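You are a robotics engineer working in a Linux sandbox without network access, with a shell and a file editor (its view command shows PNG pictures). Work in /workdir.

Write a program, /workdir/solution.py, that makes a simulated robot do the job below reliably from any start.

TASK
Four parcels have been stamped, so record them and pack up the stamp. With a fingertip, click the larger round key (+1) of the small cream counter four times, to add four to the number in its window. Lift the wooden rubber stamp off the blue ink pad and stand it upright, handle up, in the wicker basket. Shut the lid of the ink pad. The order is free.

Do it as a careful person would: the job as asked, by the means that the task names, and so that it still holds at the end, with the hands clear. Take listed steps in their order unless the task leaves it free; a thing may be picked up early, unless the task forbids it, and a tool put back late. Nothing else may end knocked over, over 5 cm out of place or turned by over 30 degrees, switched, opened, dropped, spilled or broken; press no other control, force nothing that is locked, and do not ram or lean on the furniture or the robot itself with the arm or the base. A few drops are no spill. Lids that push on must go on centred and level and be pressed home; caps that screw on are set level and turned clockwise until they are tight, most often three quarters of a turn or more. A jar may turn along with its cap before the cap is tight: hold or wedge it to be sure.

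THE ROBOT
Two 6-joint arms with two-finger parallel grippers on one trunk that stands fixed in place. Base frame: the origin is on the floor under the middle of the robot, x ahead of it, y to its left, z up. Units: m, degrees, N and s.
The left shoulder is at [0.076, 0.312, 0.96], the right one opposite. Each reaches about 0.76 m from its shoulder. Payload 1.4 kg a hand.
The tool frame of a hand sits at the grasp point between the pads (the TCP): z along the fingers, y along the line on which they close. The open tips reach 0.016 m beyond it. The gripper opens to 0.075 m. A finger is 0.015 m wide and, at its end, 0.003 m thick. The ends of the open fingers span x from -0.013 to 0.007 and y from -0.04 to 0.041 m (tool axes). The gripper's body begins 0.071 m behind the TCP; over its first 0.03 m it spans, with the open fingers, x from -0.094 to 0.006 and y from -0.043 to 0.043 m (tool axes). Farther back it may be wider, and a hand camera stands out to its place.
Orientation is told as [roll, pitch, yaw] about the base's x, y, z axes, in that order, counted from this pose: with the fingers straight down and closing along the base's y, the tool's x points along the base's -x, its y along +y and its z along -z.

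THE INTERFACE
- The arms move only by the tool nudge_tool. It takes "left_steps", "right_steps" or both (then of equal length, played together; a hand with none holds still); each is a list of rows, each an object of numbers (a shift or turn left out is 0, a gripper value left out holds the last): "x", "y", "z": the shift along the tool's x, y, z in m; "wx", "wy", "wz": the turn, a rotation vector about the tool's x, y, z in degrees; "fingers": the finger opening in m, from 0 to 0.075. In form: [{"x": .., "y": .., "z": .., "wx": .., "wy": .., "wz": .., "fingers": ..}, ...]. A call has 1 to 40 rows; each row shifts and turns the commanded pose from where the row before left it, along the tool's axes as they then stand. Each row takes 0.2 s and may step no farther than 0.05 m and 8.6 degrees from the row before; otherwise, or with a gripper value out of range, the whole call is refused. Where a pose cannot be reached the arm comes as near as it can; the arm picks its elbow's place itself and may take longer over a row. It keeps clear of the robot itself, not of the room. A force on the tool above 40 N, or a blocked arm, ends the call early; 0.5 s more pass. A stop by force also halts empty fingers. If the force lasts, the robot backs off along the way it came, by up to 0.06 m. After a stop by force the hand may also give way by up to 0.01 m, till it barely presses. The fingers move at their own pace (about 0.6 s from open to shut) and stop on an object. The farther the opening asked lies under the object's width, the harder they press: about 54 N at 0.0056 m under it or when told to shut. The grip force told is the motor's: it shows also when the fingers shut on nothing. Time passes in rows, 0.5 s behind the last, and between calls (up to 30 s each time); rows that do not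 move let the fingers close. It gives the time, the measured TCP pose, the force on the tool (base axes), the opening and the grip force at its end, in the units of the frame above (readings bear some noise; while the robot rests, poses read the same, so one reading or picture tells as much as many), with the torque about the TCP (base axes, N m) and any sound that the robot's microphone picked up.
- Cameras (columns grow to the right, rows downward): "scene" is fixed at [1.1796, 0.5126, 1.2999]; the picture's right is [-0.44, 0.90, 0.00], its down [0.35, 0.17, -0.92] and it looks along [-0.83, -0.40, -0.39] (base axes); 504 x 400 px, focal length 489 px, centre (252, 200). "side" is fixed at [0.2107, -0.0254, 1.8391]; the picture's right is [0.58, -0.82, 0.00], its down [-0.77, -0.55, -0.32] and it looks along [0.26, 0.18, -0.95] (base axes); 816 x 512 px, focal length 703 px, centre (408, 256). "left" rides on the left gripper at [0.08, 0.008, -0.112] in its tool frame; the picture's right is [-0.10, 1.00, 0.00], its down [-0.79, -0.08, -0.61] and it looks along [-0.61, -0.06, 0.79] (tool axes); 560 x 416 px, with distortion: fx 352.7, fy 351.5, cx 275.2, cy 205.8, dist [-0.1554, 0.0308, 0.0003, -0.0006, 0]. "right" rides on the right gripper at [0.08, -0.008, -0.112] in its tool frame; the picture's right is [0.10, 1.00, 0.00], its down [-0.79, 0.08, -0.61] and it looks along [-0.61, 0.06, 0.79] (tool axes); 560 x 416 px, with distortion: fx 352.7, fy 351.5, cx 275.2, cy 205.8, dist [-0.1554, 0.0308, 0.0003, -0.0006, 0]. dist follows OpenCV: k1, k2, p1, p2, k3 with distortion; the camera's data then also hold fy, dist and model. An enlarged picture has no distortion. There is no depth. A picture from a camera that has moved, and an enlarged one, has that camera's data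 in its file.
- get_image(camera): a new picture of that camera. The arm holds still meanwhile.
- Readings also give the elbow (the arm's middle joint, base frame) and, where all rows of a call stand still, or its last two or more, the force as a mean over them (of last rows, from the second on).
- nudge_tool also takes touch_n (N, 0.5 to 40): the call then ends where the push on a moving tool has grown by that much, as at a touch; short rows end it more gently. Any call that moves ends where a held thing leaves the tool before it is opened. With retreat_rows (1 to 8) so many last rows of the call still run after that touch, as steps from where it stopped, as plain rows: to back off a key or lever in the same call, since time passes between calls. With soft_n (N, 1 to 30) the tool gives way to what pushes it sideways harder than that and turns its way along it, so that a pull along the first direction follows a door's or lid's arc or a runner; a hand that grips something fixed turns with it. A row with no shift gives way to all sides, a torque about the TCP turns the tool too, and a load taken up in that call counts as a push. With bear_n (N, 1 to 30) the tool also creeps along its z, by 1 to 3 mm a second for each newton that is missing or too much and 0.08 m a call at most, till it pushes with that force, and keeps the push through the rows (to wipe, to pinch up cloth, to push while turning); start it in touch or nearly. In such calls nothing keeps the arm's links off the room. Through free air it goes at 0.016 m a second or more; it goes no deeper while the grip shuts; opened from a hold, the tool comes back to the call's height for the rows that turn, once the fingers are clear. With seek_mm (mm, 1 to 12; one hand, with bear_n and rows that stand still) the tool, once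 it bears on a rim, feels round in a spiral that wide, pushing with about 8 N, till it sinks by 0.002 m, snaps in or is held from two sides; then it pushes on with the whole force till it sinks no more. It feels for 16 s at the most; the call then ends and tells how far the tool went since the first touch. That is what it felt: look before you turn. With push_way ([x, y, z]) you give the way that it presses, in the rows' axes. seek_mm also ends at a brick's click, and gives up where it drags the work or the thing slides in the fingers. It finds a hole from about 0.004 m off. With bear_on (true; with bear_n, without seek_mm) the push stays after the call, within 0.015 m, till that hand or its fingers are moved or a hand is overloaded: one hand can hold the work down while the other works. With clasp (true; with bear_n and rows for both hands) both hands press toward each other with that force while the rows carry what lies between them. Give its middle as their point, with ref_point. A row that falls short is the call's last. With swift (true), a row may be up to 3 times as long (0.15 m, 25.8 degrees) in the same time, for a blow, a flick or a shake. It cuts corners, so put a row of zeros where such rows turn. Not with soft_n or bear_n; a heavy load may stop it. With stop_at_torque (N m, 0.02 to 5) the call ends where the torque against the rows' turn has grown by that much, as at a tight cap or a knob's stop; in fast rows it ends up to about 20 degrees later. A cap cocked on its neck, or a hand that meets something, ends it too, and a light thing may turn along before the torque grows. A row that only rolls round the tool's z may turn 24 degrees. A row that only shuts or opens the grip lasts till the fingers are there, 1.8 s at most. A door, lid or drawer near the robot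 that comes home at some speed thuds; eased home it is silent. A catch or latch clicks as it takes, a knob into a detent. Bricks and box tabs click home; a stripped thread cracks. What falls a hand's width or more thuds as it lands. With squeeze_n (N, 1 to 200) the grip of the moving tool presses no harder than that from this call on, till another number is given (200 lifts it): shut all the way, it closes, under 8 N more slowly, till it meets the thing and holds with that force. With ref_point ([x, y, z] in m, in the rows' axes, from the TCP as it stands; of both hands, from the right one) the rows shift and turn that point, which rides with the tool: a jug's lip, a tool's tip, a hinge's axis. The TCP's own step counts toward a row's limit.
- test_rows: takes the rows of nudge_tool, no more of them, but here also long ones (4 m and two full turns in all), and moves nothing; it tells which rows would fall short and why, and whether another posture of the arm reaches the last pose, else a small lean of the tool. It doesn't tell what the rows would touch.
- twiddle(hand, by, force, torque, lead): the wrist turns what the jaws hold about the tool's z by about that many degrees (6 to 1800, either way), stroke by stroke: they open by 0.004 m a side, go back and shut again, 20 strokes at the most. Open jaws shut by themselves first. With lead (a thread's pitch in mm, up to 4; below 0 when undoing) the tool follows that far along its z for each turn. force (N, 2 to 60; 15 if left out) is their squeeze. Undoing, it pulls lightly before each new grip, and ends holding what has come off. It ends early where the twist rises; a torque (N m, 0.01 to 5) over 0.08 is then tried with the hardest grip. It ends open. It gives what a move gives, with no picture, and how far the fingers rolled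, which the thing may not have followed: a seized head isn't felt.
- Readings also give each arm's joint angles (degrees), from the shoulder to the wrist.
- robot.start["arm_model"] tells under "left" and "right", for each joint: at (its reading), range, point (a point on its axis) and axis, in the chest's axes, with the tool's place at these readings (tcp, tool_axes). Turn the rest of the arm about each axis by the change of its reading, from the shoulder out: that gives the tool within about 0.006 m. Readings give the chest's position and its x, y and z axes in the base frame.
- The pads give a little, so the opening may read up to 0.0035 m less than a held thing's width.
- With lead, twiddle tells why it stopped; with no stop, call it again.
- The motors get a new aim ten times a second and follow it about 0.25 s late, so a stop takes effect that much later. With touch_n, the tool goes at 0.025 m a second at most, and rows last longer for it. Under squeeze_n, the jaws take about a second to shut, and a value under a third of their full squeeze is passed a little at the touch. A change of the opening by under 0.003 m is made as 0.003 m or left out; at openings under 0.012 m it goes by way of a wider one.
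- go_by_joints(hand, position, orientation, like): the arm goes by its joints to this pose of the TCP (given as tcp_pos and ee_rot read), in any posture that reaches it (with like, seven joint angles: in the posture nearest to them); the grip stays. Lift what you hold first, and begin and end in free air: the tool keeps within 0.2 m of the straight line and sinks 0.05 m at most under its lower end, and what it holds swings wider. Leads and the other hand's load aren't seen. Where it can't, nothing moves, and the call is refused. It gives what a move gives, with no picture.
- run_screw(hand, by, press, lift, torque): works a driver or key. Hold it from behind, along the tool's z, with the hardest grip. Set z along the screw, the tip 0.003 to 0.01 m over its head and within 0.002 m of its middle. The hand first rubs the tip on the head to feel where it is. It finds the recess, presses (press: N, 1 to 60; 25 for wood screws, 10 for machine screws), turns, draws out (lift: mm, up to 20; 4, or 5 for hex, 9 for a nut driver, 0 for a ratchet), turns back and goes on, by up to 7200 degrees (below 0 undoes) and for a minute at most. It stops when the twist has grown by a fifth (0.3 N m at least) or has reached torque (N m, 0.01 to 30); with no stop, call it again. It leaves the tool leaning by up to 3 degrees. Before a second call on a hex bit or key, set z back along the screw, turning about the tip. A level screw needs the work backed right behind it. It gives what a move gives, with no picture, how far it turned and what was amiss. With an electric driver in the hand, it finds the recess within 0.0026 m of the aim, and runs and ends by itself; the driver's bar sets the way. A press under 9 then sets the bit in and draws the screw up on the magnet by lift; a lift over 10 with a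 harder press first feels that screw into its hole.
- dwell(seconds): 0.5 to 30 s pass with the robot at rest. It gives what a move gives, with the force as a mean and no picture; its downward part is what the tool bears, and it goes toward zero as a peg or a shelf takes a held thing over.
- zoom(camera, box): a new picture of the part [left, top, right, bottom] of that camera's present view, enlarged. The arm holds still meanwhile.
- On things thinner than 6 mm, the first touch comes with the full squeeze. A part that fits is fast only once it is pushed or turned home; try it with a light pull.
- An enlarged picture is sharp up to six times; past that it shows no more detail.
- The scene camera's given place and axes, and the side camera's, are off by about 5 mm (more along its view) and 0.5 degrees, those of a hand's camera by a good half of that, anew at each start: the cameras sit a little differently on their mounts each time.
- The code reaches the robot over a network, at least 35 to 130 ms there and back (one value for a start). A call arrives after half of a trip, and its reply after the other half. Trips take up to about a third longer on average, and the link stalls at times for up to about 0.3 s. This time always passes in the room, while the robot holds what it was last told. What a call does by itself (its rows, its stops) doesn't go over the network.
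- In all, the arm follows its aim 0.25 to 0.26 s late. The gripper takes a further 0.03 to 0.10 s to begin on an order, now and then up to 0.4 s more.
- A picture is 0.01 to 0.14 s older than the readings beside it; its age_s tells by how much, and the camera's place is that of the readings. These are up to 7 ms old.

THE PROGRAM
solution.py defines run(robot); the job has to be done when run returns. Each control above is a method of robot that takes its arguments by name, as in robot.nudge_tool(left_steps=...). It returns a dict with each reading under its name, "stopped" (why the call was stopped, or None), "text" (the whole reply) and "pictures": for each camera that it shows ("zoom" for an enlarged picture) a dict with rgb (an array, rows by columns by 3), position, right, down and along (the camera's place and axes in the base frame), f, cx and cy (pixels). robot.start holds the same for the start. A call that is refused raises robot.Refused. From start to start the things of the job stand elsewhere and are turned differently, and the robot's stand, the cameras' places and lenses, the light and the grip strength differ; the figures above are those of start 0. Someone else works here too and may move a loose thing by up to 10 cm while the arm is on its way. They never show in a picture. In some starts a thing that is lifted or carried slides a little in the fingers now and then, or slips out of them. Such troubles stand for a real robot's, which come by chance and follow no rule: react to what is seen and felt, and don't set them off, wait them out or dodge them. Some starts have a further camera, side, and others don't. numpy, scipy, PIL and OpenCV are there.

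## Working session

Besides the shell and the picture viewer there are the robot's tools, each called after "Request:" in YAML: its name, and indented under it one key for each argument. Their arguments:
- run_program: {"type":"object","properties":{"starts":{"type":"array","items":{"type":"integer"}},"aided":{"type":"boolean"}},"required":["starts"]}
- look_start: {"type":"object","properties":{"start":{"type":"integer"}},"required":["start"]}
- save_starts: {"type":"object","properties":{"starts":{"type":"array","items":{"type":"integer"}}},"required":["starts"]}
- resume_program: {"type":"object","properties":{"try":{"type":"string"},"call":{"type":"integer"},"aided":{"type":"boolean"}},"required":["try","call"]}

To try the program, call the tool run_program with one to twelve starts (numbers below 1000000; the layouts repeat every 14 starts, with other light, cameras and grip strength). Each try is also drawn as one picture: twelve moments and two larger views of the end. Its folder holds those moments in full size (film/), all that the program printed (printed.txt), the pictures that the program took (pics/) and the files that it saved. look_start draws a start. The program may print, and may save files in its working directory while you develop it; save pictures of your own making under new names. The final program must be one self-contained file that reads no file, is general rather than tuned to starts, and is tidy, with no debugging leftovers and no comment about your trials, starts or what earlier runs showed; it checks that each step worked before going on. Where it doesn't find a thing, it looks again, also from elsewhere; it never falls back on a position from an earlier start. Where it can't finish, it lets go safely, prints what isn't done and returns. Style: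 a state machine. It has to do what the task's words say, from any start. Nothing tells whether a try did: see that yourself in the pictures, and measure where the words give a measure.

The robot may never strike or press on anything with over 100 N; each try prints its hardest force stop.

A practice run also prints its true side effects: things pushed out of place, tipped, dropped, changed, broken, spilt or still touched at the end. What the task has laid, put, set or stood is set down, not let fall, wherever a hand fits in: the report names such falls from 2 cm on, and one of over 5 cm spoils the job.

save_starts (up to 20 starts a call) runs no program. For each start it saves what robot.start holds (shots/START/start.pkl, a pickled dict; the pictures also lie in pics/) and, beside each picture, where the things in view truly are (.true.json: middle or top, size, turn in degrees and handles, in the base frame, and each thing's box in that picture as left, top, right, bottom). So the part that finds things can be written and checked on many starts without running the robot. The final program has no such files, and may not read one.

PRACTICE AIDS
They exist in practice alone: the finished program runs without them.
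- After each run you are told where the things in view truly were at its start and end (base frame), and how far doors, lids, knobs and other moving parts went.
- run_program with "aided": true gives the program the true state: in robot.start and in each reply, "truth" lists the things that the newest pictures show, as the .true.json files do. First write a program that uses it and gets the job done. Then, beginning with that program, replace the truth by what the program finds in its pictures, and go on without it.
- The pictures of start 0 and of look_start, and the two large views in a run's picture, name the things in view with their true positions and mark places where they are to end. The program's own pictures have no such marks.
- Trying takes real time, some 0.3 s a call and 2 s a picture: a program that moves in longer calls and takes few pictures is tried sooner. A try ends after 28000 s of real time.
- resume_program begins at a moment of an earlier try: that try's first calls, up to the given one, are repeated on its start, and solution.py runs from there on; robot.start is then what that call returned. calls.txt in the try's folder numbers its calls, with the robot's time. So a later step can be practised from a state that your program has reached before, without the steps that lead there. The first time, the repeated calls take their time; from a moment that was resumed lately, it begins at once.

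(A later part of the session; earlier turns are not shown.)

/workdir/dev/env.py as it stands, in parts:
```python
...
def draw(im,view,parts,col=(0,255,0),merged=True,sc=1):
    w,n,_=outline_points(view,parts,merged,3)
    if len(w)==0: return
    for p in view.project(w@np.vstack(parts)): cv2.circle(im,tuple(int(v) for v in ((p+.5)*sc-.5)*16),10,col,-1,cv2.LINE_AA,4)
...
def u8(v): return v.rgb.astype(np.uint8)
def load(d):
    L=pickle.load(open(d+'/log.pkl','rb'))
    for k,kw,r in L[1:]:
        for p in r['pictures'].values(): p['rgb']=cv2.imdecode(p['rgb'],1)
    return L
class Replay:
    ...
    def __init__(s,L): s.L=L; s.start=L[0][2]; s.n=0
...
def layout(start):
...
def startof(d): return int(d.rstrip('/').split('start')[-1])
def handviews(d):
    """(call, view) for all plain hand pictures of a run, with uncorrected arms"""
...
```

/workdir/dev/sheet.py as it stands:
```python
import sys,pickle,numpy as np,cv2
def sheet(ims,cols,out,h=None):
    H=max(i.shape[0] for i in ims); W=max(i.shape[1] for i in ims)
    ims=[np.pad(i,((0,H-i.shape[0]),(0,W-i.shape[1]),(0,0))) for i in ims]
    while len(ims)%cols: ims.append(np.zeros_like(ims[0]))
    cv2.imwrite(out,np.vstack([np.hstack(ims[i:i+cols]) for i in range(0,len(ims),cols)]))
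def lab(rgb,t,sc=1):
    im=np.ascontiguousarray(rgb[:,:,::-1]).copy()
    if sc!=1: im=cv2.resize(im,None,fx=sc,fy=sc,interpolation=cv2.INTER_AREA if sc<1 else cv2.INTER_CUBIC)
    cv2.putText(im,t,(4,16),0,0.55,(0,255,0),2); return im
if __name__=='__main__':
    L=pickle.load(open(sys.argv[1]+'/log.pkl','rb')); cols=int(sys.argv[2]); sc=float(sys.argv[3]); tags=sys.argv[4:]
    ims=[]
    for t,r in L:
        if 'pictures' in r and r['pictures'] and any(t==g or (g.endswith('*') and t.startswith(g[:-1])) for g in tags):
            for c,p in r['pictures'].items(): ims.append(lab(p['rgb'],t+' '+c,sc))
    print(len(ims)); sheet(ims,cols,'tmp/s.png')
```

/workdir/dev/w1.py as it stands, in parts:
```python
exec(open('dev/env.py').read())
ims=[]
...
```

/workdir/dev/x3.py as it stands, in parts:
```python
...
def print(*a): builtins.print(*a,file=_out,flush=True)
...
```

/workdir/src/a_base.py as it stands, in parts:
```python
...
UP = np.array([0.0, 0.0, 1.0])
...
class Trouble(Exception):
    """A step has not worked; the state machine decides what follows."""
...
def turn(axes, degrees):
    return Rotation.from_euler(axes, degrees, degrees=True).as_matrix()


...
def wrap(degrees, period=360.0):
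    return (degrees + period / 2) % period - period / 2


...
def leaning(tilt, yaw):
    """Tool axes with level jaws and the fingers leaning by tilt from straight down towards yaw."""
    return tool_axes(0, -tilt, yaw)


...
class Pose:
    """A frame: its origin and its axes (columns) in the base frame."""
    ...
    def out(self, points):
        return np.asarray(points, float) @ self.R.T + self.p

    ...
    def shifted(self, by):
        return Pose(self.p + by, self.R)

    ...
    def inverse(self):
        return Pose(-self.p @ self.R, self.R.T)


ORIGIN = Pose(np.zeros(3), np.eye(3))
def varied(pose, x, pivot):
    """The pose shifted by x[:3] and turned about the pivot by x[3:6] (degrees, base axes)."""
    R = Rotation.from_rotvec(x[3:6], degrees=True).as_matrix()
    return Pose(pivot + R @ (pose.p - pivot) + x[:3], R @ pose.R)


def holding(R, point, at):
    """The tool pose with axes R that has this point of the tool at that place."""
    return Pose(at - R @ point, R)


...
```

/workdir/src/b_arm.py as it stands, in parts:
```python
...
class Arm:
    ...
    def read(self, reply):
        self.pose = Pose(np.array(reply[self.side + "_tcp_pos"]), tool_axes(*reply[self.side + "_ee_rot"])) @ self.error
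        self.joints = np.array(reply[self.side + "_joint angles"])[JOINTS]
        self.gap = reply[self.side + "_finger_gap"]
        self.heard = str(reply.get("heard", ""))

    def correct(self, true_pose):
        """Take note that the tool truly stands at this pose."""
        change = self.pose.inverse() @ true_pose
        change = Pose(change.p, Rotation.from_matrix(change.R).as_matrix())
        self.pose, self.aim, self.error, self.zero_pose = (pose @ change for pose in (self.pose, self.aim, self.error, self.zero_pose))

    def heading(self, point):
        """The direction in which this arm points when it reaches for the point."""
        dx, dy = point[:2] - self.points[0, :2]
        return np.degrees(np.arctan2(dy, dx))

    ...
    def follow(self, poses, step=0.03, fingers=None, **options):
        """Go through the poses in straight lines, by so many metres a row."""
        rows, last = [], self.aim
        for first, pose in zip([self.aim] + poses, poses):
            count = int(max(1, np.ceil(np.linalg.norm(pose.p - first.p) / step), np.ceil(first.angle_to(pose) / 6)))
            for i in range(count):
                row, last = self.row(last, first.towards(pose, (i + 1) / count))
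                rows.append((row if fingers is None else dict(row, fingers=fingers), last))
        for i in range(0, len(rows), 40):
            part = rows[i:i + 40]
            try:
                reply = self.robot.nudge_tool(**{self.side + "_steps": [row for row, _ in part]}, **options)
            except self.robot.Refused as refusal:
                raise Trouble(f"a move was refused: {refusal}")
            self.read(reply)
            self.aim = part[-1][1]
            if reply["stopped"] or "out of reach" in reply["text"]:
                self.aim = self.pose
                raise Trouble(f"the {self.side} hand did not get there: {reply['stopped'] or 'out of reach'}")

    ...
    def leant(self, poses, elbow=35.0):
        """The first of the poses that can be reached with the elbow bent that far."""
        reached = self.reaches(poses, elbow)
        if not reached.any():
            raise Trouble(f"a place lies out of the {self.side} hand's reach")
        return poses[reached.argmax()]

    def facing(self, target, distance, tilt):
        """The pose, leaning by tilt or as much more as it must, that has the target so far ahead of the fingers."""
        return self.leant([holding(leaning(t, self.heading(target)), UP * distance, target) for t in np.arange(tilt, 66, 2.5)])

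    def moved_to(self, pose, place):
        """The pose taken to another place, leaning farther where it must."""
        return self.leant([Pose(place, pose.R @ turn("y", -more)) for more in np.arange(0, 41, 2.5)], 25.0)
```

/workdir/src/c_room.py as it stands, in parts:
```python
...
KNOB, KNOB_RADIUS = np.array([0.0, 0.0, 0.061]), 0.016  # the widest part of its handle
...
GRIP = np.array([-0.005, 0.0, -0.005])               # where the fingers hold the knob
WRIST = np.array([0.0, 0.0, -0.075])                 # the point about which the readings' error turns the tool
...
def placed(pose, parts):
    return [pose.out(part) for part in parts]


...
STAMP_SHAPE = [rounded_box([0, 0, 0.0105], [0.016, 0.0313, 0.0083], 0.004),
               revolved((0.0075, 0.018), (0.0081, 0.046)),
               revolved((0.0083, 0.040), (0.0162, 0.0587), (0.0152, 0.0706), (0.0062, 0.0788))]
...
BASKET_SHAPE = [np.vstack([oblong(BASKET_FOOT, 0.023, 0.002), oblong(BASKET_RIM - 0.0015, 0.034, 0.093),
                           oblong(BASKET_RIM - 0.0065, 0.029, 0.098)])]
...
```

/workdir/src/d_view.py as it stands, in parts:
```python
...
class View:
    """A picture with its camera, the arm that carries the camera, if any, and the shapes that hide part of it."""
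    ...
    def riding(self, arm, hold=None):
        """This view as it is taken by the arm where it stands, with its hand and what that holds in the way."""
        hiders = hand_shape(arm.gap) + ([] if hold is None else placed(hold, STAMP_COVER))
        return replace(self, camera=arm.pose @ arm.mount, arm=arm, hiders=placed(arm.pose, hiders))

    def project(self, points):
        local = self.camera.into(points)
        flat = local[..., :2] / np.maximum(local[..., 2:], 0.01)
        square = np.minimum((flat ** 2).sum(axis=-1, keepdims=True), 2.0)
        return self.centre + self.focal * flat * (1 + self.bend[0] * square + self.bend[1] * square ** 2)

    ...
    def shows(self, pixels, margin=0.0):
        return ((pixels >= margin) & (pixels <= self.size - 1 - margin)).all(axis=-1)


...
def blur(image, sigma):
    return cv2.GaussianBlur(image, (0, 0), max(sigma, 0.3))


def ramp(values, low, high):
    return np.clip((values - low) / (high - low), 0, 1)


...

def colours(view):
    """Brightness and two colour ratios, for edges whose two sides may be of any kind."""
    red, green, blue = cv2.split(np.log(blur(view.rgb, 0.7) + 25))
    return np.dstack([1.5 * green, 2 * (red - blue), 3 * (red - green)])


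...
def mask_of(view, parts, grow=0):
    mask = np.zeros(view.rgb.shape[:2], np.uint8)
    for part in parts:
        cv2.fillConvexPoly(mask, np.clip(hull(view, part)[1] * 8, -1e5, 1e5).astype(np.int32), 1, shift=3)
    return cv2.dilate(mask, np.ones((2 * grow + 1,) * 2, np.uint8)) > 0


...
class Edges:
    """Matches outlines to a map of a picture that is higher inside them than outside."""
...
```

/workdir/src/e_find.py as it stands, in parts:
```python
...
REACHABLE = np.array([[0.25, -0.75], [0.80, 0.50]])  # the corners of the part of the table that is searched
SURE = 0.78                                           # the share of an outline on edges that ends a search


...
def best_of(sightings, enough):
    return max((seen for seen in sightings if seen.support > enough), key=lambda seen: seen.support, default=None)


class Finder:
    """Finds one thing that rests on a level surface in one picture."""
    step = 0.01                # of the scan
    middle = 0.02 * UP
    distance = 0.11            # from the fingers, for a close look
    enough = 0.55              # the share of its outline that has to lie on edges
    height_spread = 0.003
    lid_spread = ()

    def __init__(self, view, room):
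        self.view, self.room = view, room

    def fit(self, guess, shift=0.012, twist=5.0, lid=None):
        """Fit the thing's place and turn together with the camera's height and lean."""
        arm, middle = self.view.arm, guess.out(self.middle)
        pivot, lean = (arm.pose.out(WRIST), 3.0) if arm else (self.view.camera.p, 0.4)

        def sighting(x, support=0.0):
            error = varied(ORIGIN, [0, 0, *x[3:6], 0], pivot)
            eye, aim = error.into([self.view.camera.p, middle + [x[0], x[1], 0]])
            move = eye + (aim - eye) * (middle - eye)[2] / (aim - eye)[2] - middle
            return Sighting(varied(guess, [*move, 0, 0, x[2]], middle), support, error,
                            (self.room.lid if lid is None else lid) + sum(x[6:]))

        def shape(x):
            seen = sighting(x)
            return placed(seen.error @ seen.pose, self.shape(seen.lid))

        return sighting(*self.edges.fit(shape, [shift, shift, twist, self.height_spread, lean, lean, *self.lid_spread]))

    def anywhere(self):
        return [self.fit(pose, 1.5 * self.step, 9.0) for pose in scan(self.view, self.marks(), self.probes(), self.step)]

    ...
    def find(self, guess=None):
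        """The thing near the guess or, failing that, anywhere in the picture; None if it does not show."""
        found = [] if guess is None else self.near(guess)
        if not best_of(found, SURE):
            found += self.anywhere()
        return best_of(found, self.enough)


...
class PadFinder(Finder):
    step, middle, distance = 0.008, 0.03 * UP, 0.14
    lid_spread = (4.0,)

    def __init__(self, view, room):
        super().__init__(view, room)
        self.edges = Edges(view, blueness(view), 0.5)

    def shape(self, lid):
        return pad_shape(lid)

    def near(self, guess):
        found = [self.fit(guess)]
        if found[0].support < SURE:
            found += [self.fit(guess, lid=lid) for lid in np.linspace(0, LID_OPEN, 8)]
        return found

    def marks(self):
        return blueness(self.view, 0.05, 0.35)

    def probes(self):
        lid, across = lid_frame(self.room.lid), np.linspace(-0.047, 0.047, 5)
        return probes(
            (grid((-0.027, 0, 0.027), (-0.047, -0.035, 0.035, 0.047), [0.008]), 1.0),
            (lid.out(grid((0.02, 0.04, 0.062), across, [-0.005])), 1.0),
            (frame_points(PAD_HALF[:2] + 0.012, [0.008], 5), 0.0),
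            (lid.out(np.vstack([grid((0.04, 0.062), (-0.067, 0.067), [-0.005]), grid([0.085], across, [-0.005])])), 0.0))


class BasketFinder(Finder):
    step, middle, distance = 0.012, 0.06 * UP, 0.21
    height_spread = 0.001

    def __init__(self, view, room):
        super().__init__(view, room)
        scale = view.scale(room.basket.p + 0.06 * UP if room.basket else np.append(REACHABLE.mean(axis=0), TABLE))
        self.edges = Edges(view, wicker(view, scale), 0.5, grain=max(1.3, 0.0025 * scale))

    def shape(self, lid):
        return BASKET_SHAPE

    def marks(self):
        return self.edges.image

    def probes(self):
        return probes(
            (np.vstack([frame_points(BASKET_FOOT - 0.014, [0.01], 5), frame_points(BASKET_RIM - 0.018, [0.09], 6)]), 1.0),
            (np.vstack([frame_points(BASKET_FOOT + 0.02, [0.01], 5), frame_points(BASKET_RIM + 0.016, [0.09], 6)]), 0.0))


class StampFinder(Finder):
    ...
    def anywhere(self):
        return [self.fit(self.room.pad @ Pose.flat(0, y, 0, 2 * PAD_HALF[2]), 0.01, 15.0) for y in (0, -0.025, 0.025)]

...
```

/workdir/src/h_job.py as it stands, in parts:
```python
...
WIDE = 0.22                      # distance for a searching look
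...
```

View /workdir/tmp/s.png

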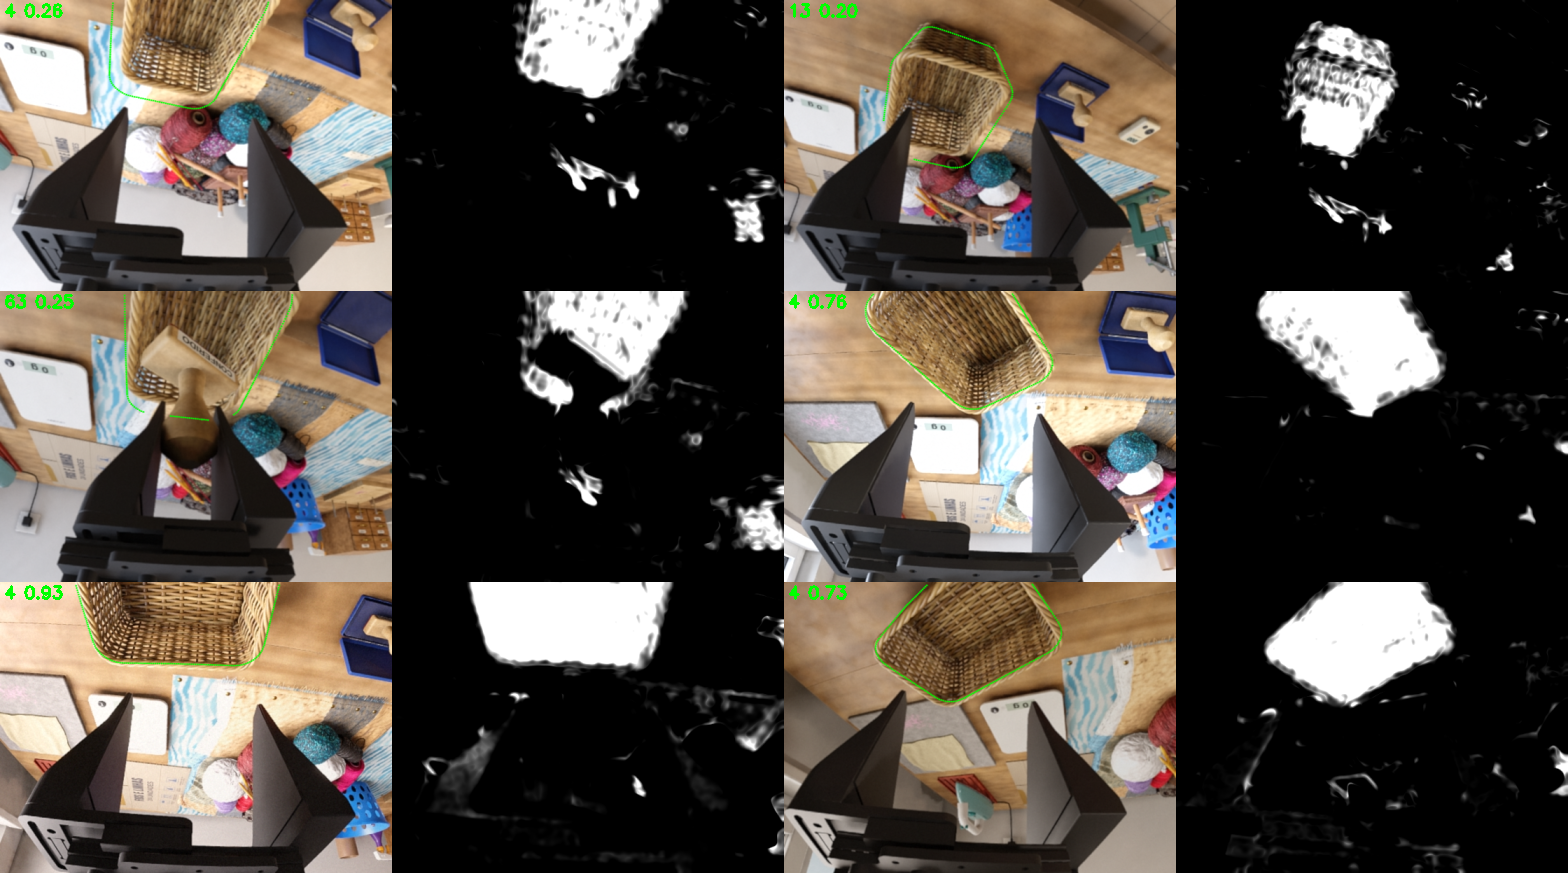

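```bash
cd /workdir && cat > dev/w2.py <<'E'
# collect hand views of the basket (arm lean corrected from pad/stamp) -> tmp/bviews.pkl
exec(open('dev/env.py').read())
import copy
def one(d):
    room=layout(startof(d)); V=handviews(d); err={}; out=[]
    for i,v in V:
        s=v.arm.side
        if v.arm.gap>.07 and v.shows(v.project(room.pad.p+.03*UP),50) and np.linalg.norm(v.camera.p-room.pad.p)<.33:
            seen=PadFinder(v,room).find(room.pad)
            if seen and seen.support>.8 and s not in err: err[s]=v.arm.pose.inverse()@seen.error.inverse()@v.arm.pose
    for i,v in V:
        a=v.arm
        if a.side in err and v.shows(v.project(room.basket.p+.06*UP),-20) and .25<np.linalg.norm(v.camera.p-room.basket.p)<.6 and (a.gap>.07 or .02<a.gap<.04):
            a.correct(a.pose@err[a.side]); hold=None
            if a.gap<.04:
                R=a.pose.R.T@turn('z',a.pose.yaw+180); best=None
                hold=max(((StampFinder(v.riding(a),room).edges.fit(lambda x:placed(a.pose@h,STAMP_SHAPE),[1e-4])[1],n,h) for n,h in enumerate(holding(leaning(t,y).T,KNOB,GRIP) for t in range(15,55,5) for y in range(-40,70,10))))[2]
            w=v.riding(a,hold); out.append((d,i,w.rgb.astype(np.uint8),w.camera.p,w.camera.R,w.focal,w.centre,w.bend,w.hiders,a.pose.p,a.pose.R,hold is not None))
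    return out
with Pool(2) as p: R=sum(p.map(one,sorted(glob.glob('runs/00[89]_*'))),[])
pickle.dump(R,open('tmp/bviews.pkl','wb')); print(len(R))
E
cat > dev/w3.py <<'E'
exec(open('dev/env.py').read())
from types import SimpleNamespace as NS
D=pickle.load(open('tmp/bviews.pkl','rb'))
def mk(r): return View(r[2].astype(np.float32),Pose(r[3],r[4]),r[5],r[6],r[7],NS(pose=Pose(r[9],r[10])),r[8])
if len(sys.argv)>1: exec(open(sys.argv[1]).read())
def one(r):
    v=mk(r); room=layout(startof(r[0])); b=room.basket; f=BasketFinder(v,room)
    s=f.fit(b.shifted([.006,-.006,0]))
    off=[f.fit(b.shifted([.06*np.cos(a),.06*np.sin(a),0])) for a in (0,1.6,3.1,4.7)]
    false=max([o.support for o in off if np.linalg.norm(o.pose.p-s.pose.p)>.02],default=0)
    an=best_of(f.anywhere(),0)
    im=u8(v).copy(); draw(im,v,placed(s.error@s.pose,BASKET_SHAPE))
    return (r[0][5:],r[1],r[11],s.support,*((s.pose.p-b.p)[:2]*1000),wrap(s.pose.yaw-b.yaw,180),false,an.support if an else 0,np.linalg.norm(an.pose.p-s.pose.p)*1000 if an else 999),lab(im,f'{r[0][-3:]} {r[1]} {s.support:.2f}',.5),lab(np.dstack([(f.edges.image*255).astype(np.uint8)]*3),'',.5)
with Pool(2) as p: R=p.map(one,D)
if '-q' not in sys.argv:
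    for r,_,_ in R: print('%-14s %3d %d sup %.2f  d %5.1f %5.1f yaw %5.1f false %.2f any %.2f %4.0f'%r)
A=np.array([r[0][2:] for r in R],float)
for h in (0,1):
    B=A[A[:,0]==h]; print('hold',h,len(B),'sup pct',np.percentile(B[:,1],[0,10,50]),'err pct',np.percentile(np.hypot(B[:,2],B[:,3]),[50,90,100]),'yaw',np.percentile(abs(B[:,4]),[50,100]),'false',np.percentile(B[:,5],[90,100]),'any ok',np.mean(B[:,7]<15))
w=np.argsort(A[:,1])[:12]; sheet([im for i in w for im in R[i][1:]],6,'tmp/s.png')
E
export OMP_NUM_THREADS=1 OPENBLAS_NUM_THREADS=1; time python3 dev/w2.py && time python3 dev/w3.py
```

```text
53
008_start0       4 0 sup 0.90  d  11.0  -2.8 yaw  -2.1 false 0.31 any 0.89    5
008_start0       6 0 sup 0.89  d   8.9  -4.5 yaw  -2.5 false 0.33 any 0.92    5
008_start0      26 1 sup 0.83  d  10.3  -4.8 yaw  -1.3 false 0.54 any 0.84    3
008_start0      41 0 sup 0.92  d  -3.2  -7.5 yaw   0.4 false 0.71 any 0.91    1
008_start5       4 0 sup 0.90  d  12.2  -0.1 yaw  -3.8 false 0.38 any 0.90    3
008_start5       6 0 sup 0.84  d   3.7  -3.8 yaw  -3.0 false 0.44 any 0.84    3
008_start5      32 1 sup 0.83  d   7.0  -6.6 yaw  -3.0 false 0.34 any 0.81    9
008_start5      34 1 sup 0.91  d   8.7  -2.2 yaw  -4.0 false 0.30 any 0.90    3
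009_start100     4 0 sup 0.73  d  13.7  -9.3 yaw  -2.1 false 0.46 any 0.78    6
009_start100     6 0 sup 0.71  d  13.4 -13.0 yaw  -1.6 false 0.38 any 0.60    5
009_start100    18 1 sup 0.65  d  13.2 -12.1 yaw  -4.0 false 0.25 any 0.60    6
009_start100    20 1 sup 0.92  d   0.7 -17.1 yaw  -1.8 false 0.46 any 0.90    7
009_start101     4 0 sup 0.92  d   5.8   4.4 yaw   6.4 false 0.57 any 0.94    8
009_start101     6 0 sup 0.90  d   5.4   5.2 yaw   7.0 false 0.63 any 0.91    1
009_start101    31 1 sup 0.91  d   3.8   4.1 yaw   6.1 false 0.81 any 0.87   25
009_start101    33 1 sup 0.96  d  -1.5   1.9 yaw   7.8 false 0.24 any 0.97    8
009_start101    47 0 sup 0.92  d  18.0   3.4 yaw   1.7 false 0.55 any 0.95    5
009_start102     4 0 sup 0.50  d   9.0 -12.6 yaw   0.9 false 0.39 any 0.51    6
009_start102     9 0 sup 0.53  d  10.9 -12.6 yaw   1.7 false 0.35 any 0.53    5
009_start102    11 0 sup 0.55  d  12.3 -10.9 yaw   2.7 false 0.36 any 0.58    4
009_start102    13 0 sup 0.54  d  20.5  -4.8 yaw  -1.9 false 0.40 any 0.53    5
009_start102    17 0 sup 0.65  d   7.0   6.1 yaw  -0.1 false 0.59 any 0.67   39
009_start102    19 0 sup 0.71  d  29.6 -14.9 yaw   2.9 false 0.31 any 0.73    1
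009_start102    22 0 sup 0.70  d  18.6 -17.5 yaw   0.4 false 0.29 any 0.53   27
009_start102    25 0 sup 0.56  d   8.6 -11.4 yaw   0.9 false 0.38 any 0.55    4
009_start102    27 0 sup 0.51  d  17.5   1.9 yaw   0.1 false 0.58 any 0.54    6
009_start102    30 0 sup 0.90  d  14.5 -19.0 yaw   1.1 false 0.58 any 0.91    6
009_start102    33 0 sup 0.56  d   8.9 -10.4 yaw   0.7 false 0.39 any 0.56    4
009_start102    41 0 sup 0.66  d  18.2  -7.0 yaw   3.3 false 0.38 any 0.67    4
009_start102    63 1 sup 0.67  d  18.0  -3.1 yaw   3.6 false 0.49 any 0.23   37
009_start102    83 0 sup 0.81  d   1.9  -7.5 yaw   2.6 false 0.64 any 0.47   44
009_start102    95 0 sup 0.75  d   5.3  -6.3 yaw   2.4 false 0.50 any 0.53   19
009_start103     4 0 sup 0.82  d  14.3  -3.0 yaw  -3.2 false 0.36 any 0.85    5
009_start103     6 0 sup 0.75  d  10.9  -0.2 yaw  -3.1 false 0.35 any 0.77    2
009_start103    19 1 sup 0.69  d   6.5  -5.8 yaw  -3.5 false 0.26 any 0.68    9
009_start103    21 1 sup 0.88  d   9.8  -1.5 yaw  -3.4 false 0.57 any 0.89    3
009_start103    33 0 sup 0.80  d  -3.9 -17.4 yaw   1.3 false 0.68 any 0.95    7
009_start104     4 0 sup 0.82  d  10.0  -1.6 yaw   0.3 false 0.51 any 0.82    0
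009_start104     6 0 sup 0.82  d   8.2  -2.6 yaw   0.8 false 0.54 any 0.83    0
009_start104    20 1 sup 0.96  d   3.2  -1.6 yaw   1.3 false 0.71 any 0.39   52
009_start104    22 1 sup 0.82  d  13.5   0.5 yaw  -0.0 false 0.25 any 0.82    1
009_start105     4 0 sup 0.95  d  -9.6  -7.5 yaw   0.1 false 0.35 any 0.94    2
009_start105     6 0 sup 0.73  d   2.7  -8.2 yaw  -1.9 false 0.80 any 0.80   13
009_start105    18 1 sup 0.86  d   1.3  -9.0 yaw  -1.6 false 0.56 any 0.86    0
009_start105    20 1 sup 0.92  d  -5.3  -7.0 yaw  -1.0 false 0.41 any 0.91    1
009_start106     4 0 sup 0.69  d   4.8 -14.6 yaw   3.2 false 0.67 any 0.71    1
009_start106     6 0 sup 0.82  d   6.5  -4.3 yaw   1.9 false 0.73 any 0.83    0
009_start106    18 1 sup 0.72  d  -1.2  -2.4 yaw   0.7 false 0.32 any 0.72    0
009_start106    20 1 sup 0.80  d   1.0 -11.2 yaw   4.8 false 0.50 any 0.81    6
009_start107     4 0 sup 0.87  d   1.2   1.5 yaw   2.7 false 0.22 any 0.88    2
009_start107     6 0 sup 0.83  d   3.5  -3.4 yaw   1.0 false 0.21 any 0.84    7
009_start107    18 1 sup 0.91  d   7.6  -4.0 yaw   2.2 false 0.49 any 0.89    2
009_start107    20 1 sup 0.77  d   0.0  -0.3 yaw   3.0 false 0.52 any 0.74    2
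hold 0 35 sup pct [0.5  0.54 0.8 ] err pct [12.21 20.48 33.12] yaw [1.94 7.01] false [0.68 0.8 ] any ok 0.8857142857142857
hold 1 18 sup pct [0.65 0.68 0.85] err pct [ 9.02 17.33 18.22] yaw [3.01 7.8 ] false [0.61 0.81] any ok 0.8333333333333334
real	2m28.616s
user	4m1.818s
sys	0m18.974s

real	0m20.474s
user	0m38.432s
sys	0m0.358s
```

```bash
cd /workdir && cat > tmp/v1.py <<'E'
import os
LO,HI,CL,GR,AD=map(float,os.environ['P'].split())
def wicker(view, scale):
    light = blur(np.log(view.rgb[..., 1] + 20), 0.0004 * scale)
    def disc(r): return cv2.getStructuringElement(cv2.MORPH_ELLIPSE, (2 * int(r * scale) + 3,) * 2)
    sigma = max(1.2, 0.003 * scale)
    rough = np.minimum(*(blur(cv2.morphologyEx(light, hat, disc(0.004)), sigma) for hat in (cv2.MORPH_BLACKHAT, cv2.MORPH_TOPHAT)))
    red, green, blue = cv2.split(np.log(blur(view.rgb, sigma) + 10))
    tan = ramp(red - blue, 0.15, 0.35) * ramp((red - green) / np.maximum(red - blue, 0.05), 0.7, 0.55)
    k = np.clip(np.percentile(rough * tan, 98) / AD, 0.5, 1.2) if AD else 1
    m = ramp(rough / k, LO, HI) * tan
    return cv2.morphologyEx(m, cv2.MORPH_CLOSE, disc(CL)) if CL else m
def _init(self, view, room):
    Finder.__init__(self, view, room)
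    scale = view.scale(room.basket.p + 0.06 * UP)
    self.edges = Edges(view, wicker(view, scale), 0.5, grain=max(1.3, GR * scale))
BasketFinder.__init__=_init
E
export OMP_NUM_THREADS=1 OPENBLAS_NUM_THREADS=1
python3 - <<'E'
exec(open('dev/env.py').read())
from types import SimpleNamespace as NS
D=pickle.load(open('tmp/bviews.pkl','rb'))
for r in D:
    if r[1] in (4,13):
        view=View(r[2].astype(np.float32),Pose(r[3],r[4]),r[5],r[6],r[7]); b=layout(startof(r[0])).basket; scale=view.scale(b.p+.06*UP)
        light = blur(np.log(view.rgb[..., 1] + 20), 0.0004 * scale); disc=cv2.getStructuringElement(cv2.MORPH_ELLIPSE, (2 * int(.004 * scale) + 3,) * 2); sigma = max(1.2, 0.003 * scale)
        rough = np.minimum(*(blur(cv2.morphologyEx(light, hat, disc), sigma) for hat in (cv2.MORPH_BLACKHAT, cv2.MORPH_TOPHAT)))
        red, green, blue = cv2.split(np.log(blur(view.rgb, sigma) + 10)); tan = ramp(red - blue, 0.15, 0.35) * ramp((red - green) / np.maximum(red - blue, 0.05), 0.7, 0.55)
        m=mask_of(view,placed(b,BASKET_SHAPE)); o=~mask_of(view,placed(b,BASKET_SHAPE),25)&(tan>.8)
        print(r[0],r[1],'p98 %.3f'%np.percentile(rough*tan,98),'in',np.percentile(rough[m],[20,50,80]).round(3).tolist(),'out',np.percentile(rough[o],[50,90]).round(3).tolist())
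E
for P in "0.03 0.12 0.008 0.0025 0" "0.02 0.08 0.008 0.0025 0" "0.03 0.12 0.008 0.0025 0.27" "0.03 0.12 0 0.0025 0.27" "0.03 0.12 0.008 0.0035 0.27"; do echo $P; P="$P" python3 dev/w3.py tmp/v1.py -q; done
```

```text
runs/008_start0 4 p98 0.360 in [0.146, 0.245, 0.325] out [0.021, 0.086]
runs/008_start5 4 p98 0.376 in [0.158, 0.266, 0.351] out [0.016, 0.063]
runs/009_start100 4 p98 0.269 in [0.106, 0.171, 0.247] out [0.009, 0.029]
runs/009_start101 4 p98 0.359 in [0.184, 0.279, 0.349] out [0.013, 0.089]
runs/009_start102 4 p98 0.224 in [0.089, 0.149, 0.232] out [0.013, 0.078]
runs/009_start102 13 p98 0.181 in [0.045, 0.093, 0.166] out [0.006, 0.023]
runs/009_start103 4 p98 0.323 in [0.136, 0.224, 0.301] out [0.01, 0.05]
runs/009_start104 4 p98 0.364 in [0.204, 0.298, 0.371] out [0.024, 0.062]
runs/009_start105 4 p98 0.381 in [0.14, 0.247, 0.346] out [0.014, 0.057]
runs/009_start106 4 p98 0.255 in [0.123, 0.185, 0.24] out [0.01, 0.031]
runs/009_start107 4 p98 0.359 in [0.159, 0.261, 0.334] out [0.019, 0.083]
0.03 0.12 0.008 0.0025 0
hold 0 35 sup pct [0.5  0.57 0.83] err pct [12.78 24.04 32.78] yaw [2.17 6.94] false [0.65 0.72] any ok 0.9142857142857143
hold 1 18 sup pct [0.71 0.76 0.87] err pct [ 9.44 15.19 22.09] yaw [2.96 7.88] false [0.68 0.94] any ok 0.7777777777777778
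0.02 0.08 0.008 0.0025 0
hold 0 35 sup pct [0.63 0.73 0.83] err pct [11.04 19.44 31.44] yaw [1.98 7.05] false [0.57 0.73] any ok 0.9714285714285714
hold 1 18 sup pct [0.6  0.75 0.88] err pct [ 7.61 10.82 15.78] yaw [2.27 9.06] false [0.62 0.68] any ok 0.8333333333333334
0.03 0.12 0.008 0.0025 0.27
hold 0 35 sup pct [0.62 0.7  0.83] err pct [14.02 25.65 31.39] yaw [2.62 6.49] false [0.66 0.84] any ok 0.9428571428571428
hold 1 18 sup pct [0.71 0.73 0.84] err pct [12.4  15.31 21.5 ] yaw [2.36 7.09] false [0.69 0.72] any ok 0.7777777777777778
0.03 0.12 0 0.0025 0.27
hold 0 35 sup pct [0.61 0.66 0.79] err pct [13.87 24.05 30.9 ] yaw [2.26 6.59] false [0.65 0.78] any ok 0.9428571428571428
hold 1 18 sup pct [0.61 0.66 0.83] err pct [11.75 15.86 19.33] yaw [2.06 7.17] false [0.67 0.94] any ok 0.8333333333333334
0.03 0.12 0.008 0.0035 0.27
hold 0 35 sup pct [0.71 0.79 0.9 ] err pct [15.44 25.42 31.8 ] yaw [2.62 6.17] false [0.67 0.76] any ok 0.9428571428571428
hold 1 18 sup pct [0.83 0.86 0.93] err pct [12.53 16.03 17.46] yaw [2.55 7.05] false [0.77 0.94] any ok 0.7777777777777778
```

```bash
cd /workdir && export OMP_NUM_THREADS=1 OPENBLAS_NUM_THREADS=1; sed -i 's/ \/ AD, 0.5, 1.2)/ \/ AD, 0.4, 1.1)/' tmp/v1.py
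for P in "0.03 0.1 0.008 0.0025 0.36" "0.03 0.1 0.008 0.003 0.36" "0.025 0.09 0.008 0.003 0.36" "0.02 0.08 0.008 0.003 0" "0.03 0.1 0.005 0.003 0.36"; do echo $P; P="$P" python3 dev/w3.py tmp/v1.py -q; done
```

```text
0.03 0.1 0.008 0.0025 0.36
hold 0 35 sup pct [0.66 0.77 0.85] err pct [ 7.38 16.51 23.22] yaw [1.87 7.1 ] false [0.55 0.74] any ok 1.0
hold 1 18 sup pct [0.75 0.84 0.89] err pct [ 7.93 11.03 12.62] yaw [1.77 7.98] false [0.78 0.83] any ok 0.8333333333333334
0.03 0.1 0.008 0.003 0.36
hold 0 35 sup pct [0.77 0.81 0.88] err pct [ 8.01 15.57 22.64] yaw [1.89 7.03] false [0.68 0.76] any ok 1.0
hold 1 18 sup pct [0.84 0.86 0.93] err pct [ 8.45  9.99 13.46] yaw [1.85 7.96] false [0.84 0.89] any ok 0.8333333333333334
0.025 0.09 0.008 0.003 0.36
hold 0 35 sup pct [0.75 0.79 0.87] err pct [ 7.   14.59 16.05] yaw [2.02 7.03] false [0.58 0.75] any ok 0.9714285714285714
hold 1 18 sup pct [0.65 0.85 0.92] err pct [ 7.67 10.34 12.27] yaw [1.93 8.37] false [0.85 0.93] any ok 0.8333333333333334
0.02 0.08 0.008 0.003 0
hold 0 35 sup pct [0.67 0.78 0.87] err pct [11.18 19.45 28.74] yaw [1.94 6.79] false [0.66 0.78] any ok 0.9714285714285714
hold 1 18 sup pct [0.63 0.82 0.91] err pct [ 7.83 10.98 17.36] yaw [2.22 9.26] false [0.64 0.74] any ok 0.8333333333333334
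0.03 0.1 0.005 0.003 0.36
hold 0 35 sup pct [0.79 0.84 0.89] err pct [ 8.04 16.92 24.78] yaw [1.73 6.96] false [0.69 0.75] any ok 1.0
hold 1 18 sup pct [0.86 0.87 0.93] err pct [ 8.57 10.56 12.23] yaw [1.76 7.9 ] false [0.78 0.83] any ok 0.8333333333333334
```

```bash
cd /workdir && python3 - <<'E'
def sub(f,a,b):
    s=open(f).read(); assert s.count(a)==1,(f,a,s.count(a)); open(f,'w').write(s.replace(a,b))
s=open('src/d_view.py').read()
old=s[s.index('def wicker('):s.index('def colours(')]
sub('src/d_view.py',old,'''def disc(radius):
    return cv2.getStructuringElement(cv2.MORPH_ELLIPSE, (2 * int(radius) + 3,) * 2)


def wicker(view, scale):
    """High where tan ridges and dark gaps alternate, at so many pixels per metre."""
    light = blur(np.log(view.rgb[..., 1] + 20), 0.0004 * scale)
    sigma = max(1.2, 0.003 * scale)
    rough = np.minimum(*(blur(cv2.morphologyEx(light, hat, disc(0.004 * scale)), sigma)
                         for hat in (cv2.MORPH_BLACKHAT, cv2.MORPH_TOPHAT)))
    red, green, blue = cv2.split(np.log(blur(view.rgb, sigma) + 10))
    tan = ramp(red - blue, 0.15, 0.35) * ramp((red - green) / np.maximum(red - blue, 0.05), 0.7, 0.55)
    sharpness = float(np.clip(np.percentile(rough * tan, 98) / 0.36, 0.4, 1.1))
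    return cv2.morphologyEx(ramp(rough / sharpness, 0.03, 0.1) * tan, cv2.MORPH_CLOSE, disc(0.005 * scale))


''')
f='src/e_find.py'
sub(f,'''SURE = 0.78                                           # the share of an outline on edges that ends a search
''','''WIDE = np.array([-0.07, 0.0, 0.225])                 # where a place lies in the tool frame for a wide look
''')
sub(f,'''    distance = 0.11            # from the fingers, for a close look
    enough = 0.55              # the share of its outline that has to lie on edges
    height_spread = 0.003
    lid_spread = ()
''','''    viewpoint = 0.11 * UP      # where the middle lies in the tool frame for a close look
    enough = 0.55              # the share of its outline that has to lie on edges
    sure = 0.78                # the share that ends a search
    height_spread, lean_spread, lid_spread = 0.003, 3.0, ()
''')
sub(f,'(arm.pose.out(WRIST), 3.0) if arm','(arm.pose.out(WRIST), self.lean_spread) if arm')
sub(f,'if not best_of(found, SURE):','if not best_of(found, self.sure):')
sub(f,'step, middle, distance = 0.008, 0.03 * UP, 0.14','step, middle, viewpoint = 0.008, 0.03 * UP, 0.14 * UP')
sub(f,'if found[0].support < SURE:','if found[0].support < self.sure:')
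sub(f,'''    step, middle, distance = 0.012, 0.06 * UP, 0.21
    height_spread = 0.001
''','''    step, middle, viewpoint = 0.012, 0.06 * UP, WIDE
    enough, sure = 0.62, 0.85
    height_spread, lean_spread = 0.001, 1.5
''')
sub(f,'grain=max(1.3, 0.0025 * scale)','grain=max(1.3, 0.003 * scale)')
f='src/b_arm.py'
s=open(f).read()
old=s[s.index('    def facing('):s.index('    def moved_to(')]
sub(f,old,'''    def pointing(self, point, target, tilt=15, elbow=35.0):
        """The pose, leaning by tilt or as much more as it must, that has this point of the tool at the target."""
        return self.leant([holding(leaning(t, self.heading(target)), point, target) for t in np.arange(tilt, 66, 2.5)], elbow)

''')
sub(f,'''            try:
                reply = self.robot.nudge_tool(**{self.side + "_steps": [row for row, _ in part]}, **options)
            except self.robot.Refused as refusal:
                raise Trouble(f"a move was refused: {refusal}")
''','''            reply = self.robot.nudge_tool(**{self.side + "_steps": [row for row, _ in part]}, **options)
''')
E
export OMP_NUM_THREADS=1 OPENBLAS_NUM_THREADS=1; sed -i 's/^WIDE = 0.22.*$//' src/h_job.py; python3 dev/w3.py /dev/null -q
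cat > tmp/v2.py <<'E'
_mk=mk
def mk(r):
    v=_mk(r); a=v.arm.pose; x=[0,0,0,2.5,4,0]
    v.camera=varied(v.camera,x,a.out(WRIST)); v.hiders=[varied(ORIGIN,x,a.out(WRIST)).out(h) for h in v.hiders]; return v
E
python3 dev/w3.py tmp/v2.py -q; ls dev/s*.py; sed -n 1,30p dev/s3.py | cut -c1-200
```

```text
hold 0 35 sup pct [0.8  0.83 0.89] err pct [ 8.35 12.   16.96] yaw [2.24 6.96] false [0.5  0.75] any ok 1.0
hold 1 18 sup pct [0.66 0.83 0.92] err pct [ 7.67  9.69 15.26] yaw [1.94 8.5 ] false [0.68 0.82] any ok 0.8888888888888888
hold 0 35 sup pct [0.11 0.31 0.67] err pct [13.98 23.58 28.18] yaw [1.68 5.67] false [0.69 0.85] any ok 0.6285714285714286
hold 1 18 sup pct [0.39 0.6  0.84] err pct [12.58 19.33 22.53] yaw [1.87 6.56] false [0.81 0.92] any ok 0.6666666666666666
dev/s1.py
dev/s2.py
dev/s3.py
dev/s4.py
dev/s5.py
dev/s6.py
dev/s7.py
dev/sheet.py
exec(open('dev/env.py').read())
from multiprocessing import Pool
cv2.setNumThreads(1)
def stamp_hiders(st): return [st.out(rounded_box([0,0,.011],[.02,.035,.014],.001)),st.out(rounded_box([0,0,.055],[.02,.02,.027],.01))]
def job(d):
    L=dict(load(d)); out=[]; ims=[]
    err=Pose.flat(0,0,0,0)
    for t,h,gap,n,F,per in(('keyopen','left',.075,'counter',CounterFinder,360),('stampfar','right',.075,'pad',PadFinder,360),('surveyR','right',.075,'basket',BasketFinder,180),('over','right',.03,'bas
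        v=hview(d,L[t],h,gap); R=truth(L[t]); T=getattr(R,n)
        if n=='basket': v.arm.pose=v.arm.pose@err; v.camera=v.arm.pose@v.arm.mount; v.arm.doubt=1
        f=F(v,R) if t!='over' else F(v,R,stamp_hiders(R.stamp)); s=f.find(varied(T,np.r_[np.random.default_rng(len(d)+int(name(d))).normal(size=2)*.007,0,0,0,3],T.p) if t in('over','placed') else None
        if s and n=='pad': err=v.arm.pose.inverse()@s.camera_error.inverse()@v.arm.pose
        out.append(f"{t[:4]}: {np.linalg.norm(s.pose.p-T.p)*1000:3.0f} {wrap(s.pose.yaw-T.yaw,per):3.0f} {s.support:.2f}" if s else f'{t[:4]}: MISS        ')
        if t=='over':
            im=lab((u8(v)*.6+f.edges.image[...,None]*[100,0,100]).astype(np.uint8),name(d))
            if s: draw(im,v,placed(s.camera_error@s.pose,f.shape(0)),hiders=f.hiders)
            draw(im,v,placed(T,f.shape(0)),(255,255,0),hiders=f.hiders)
    return f'{name(d):3}'+' | '.join(out),im[:300]
if __name__=='__main__':
    with Pool(2) as p: R=p.map(job,RUNS)
    for r in R: print(r[0])
    sheet([r[1] for r in R[:12]],4,'tmp/s.png')
```

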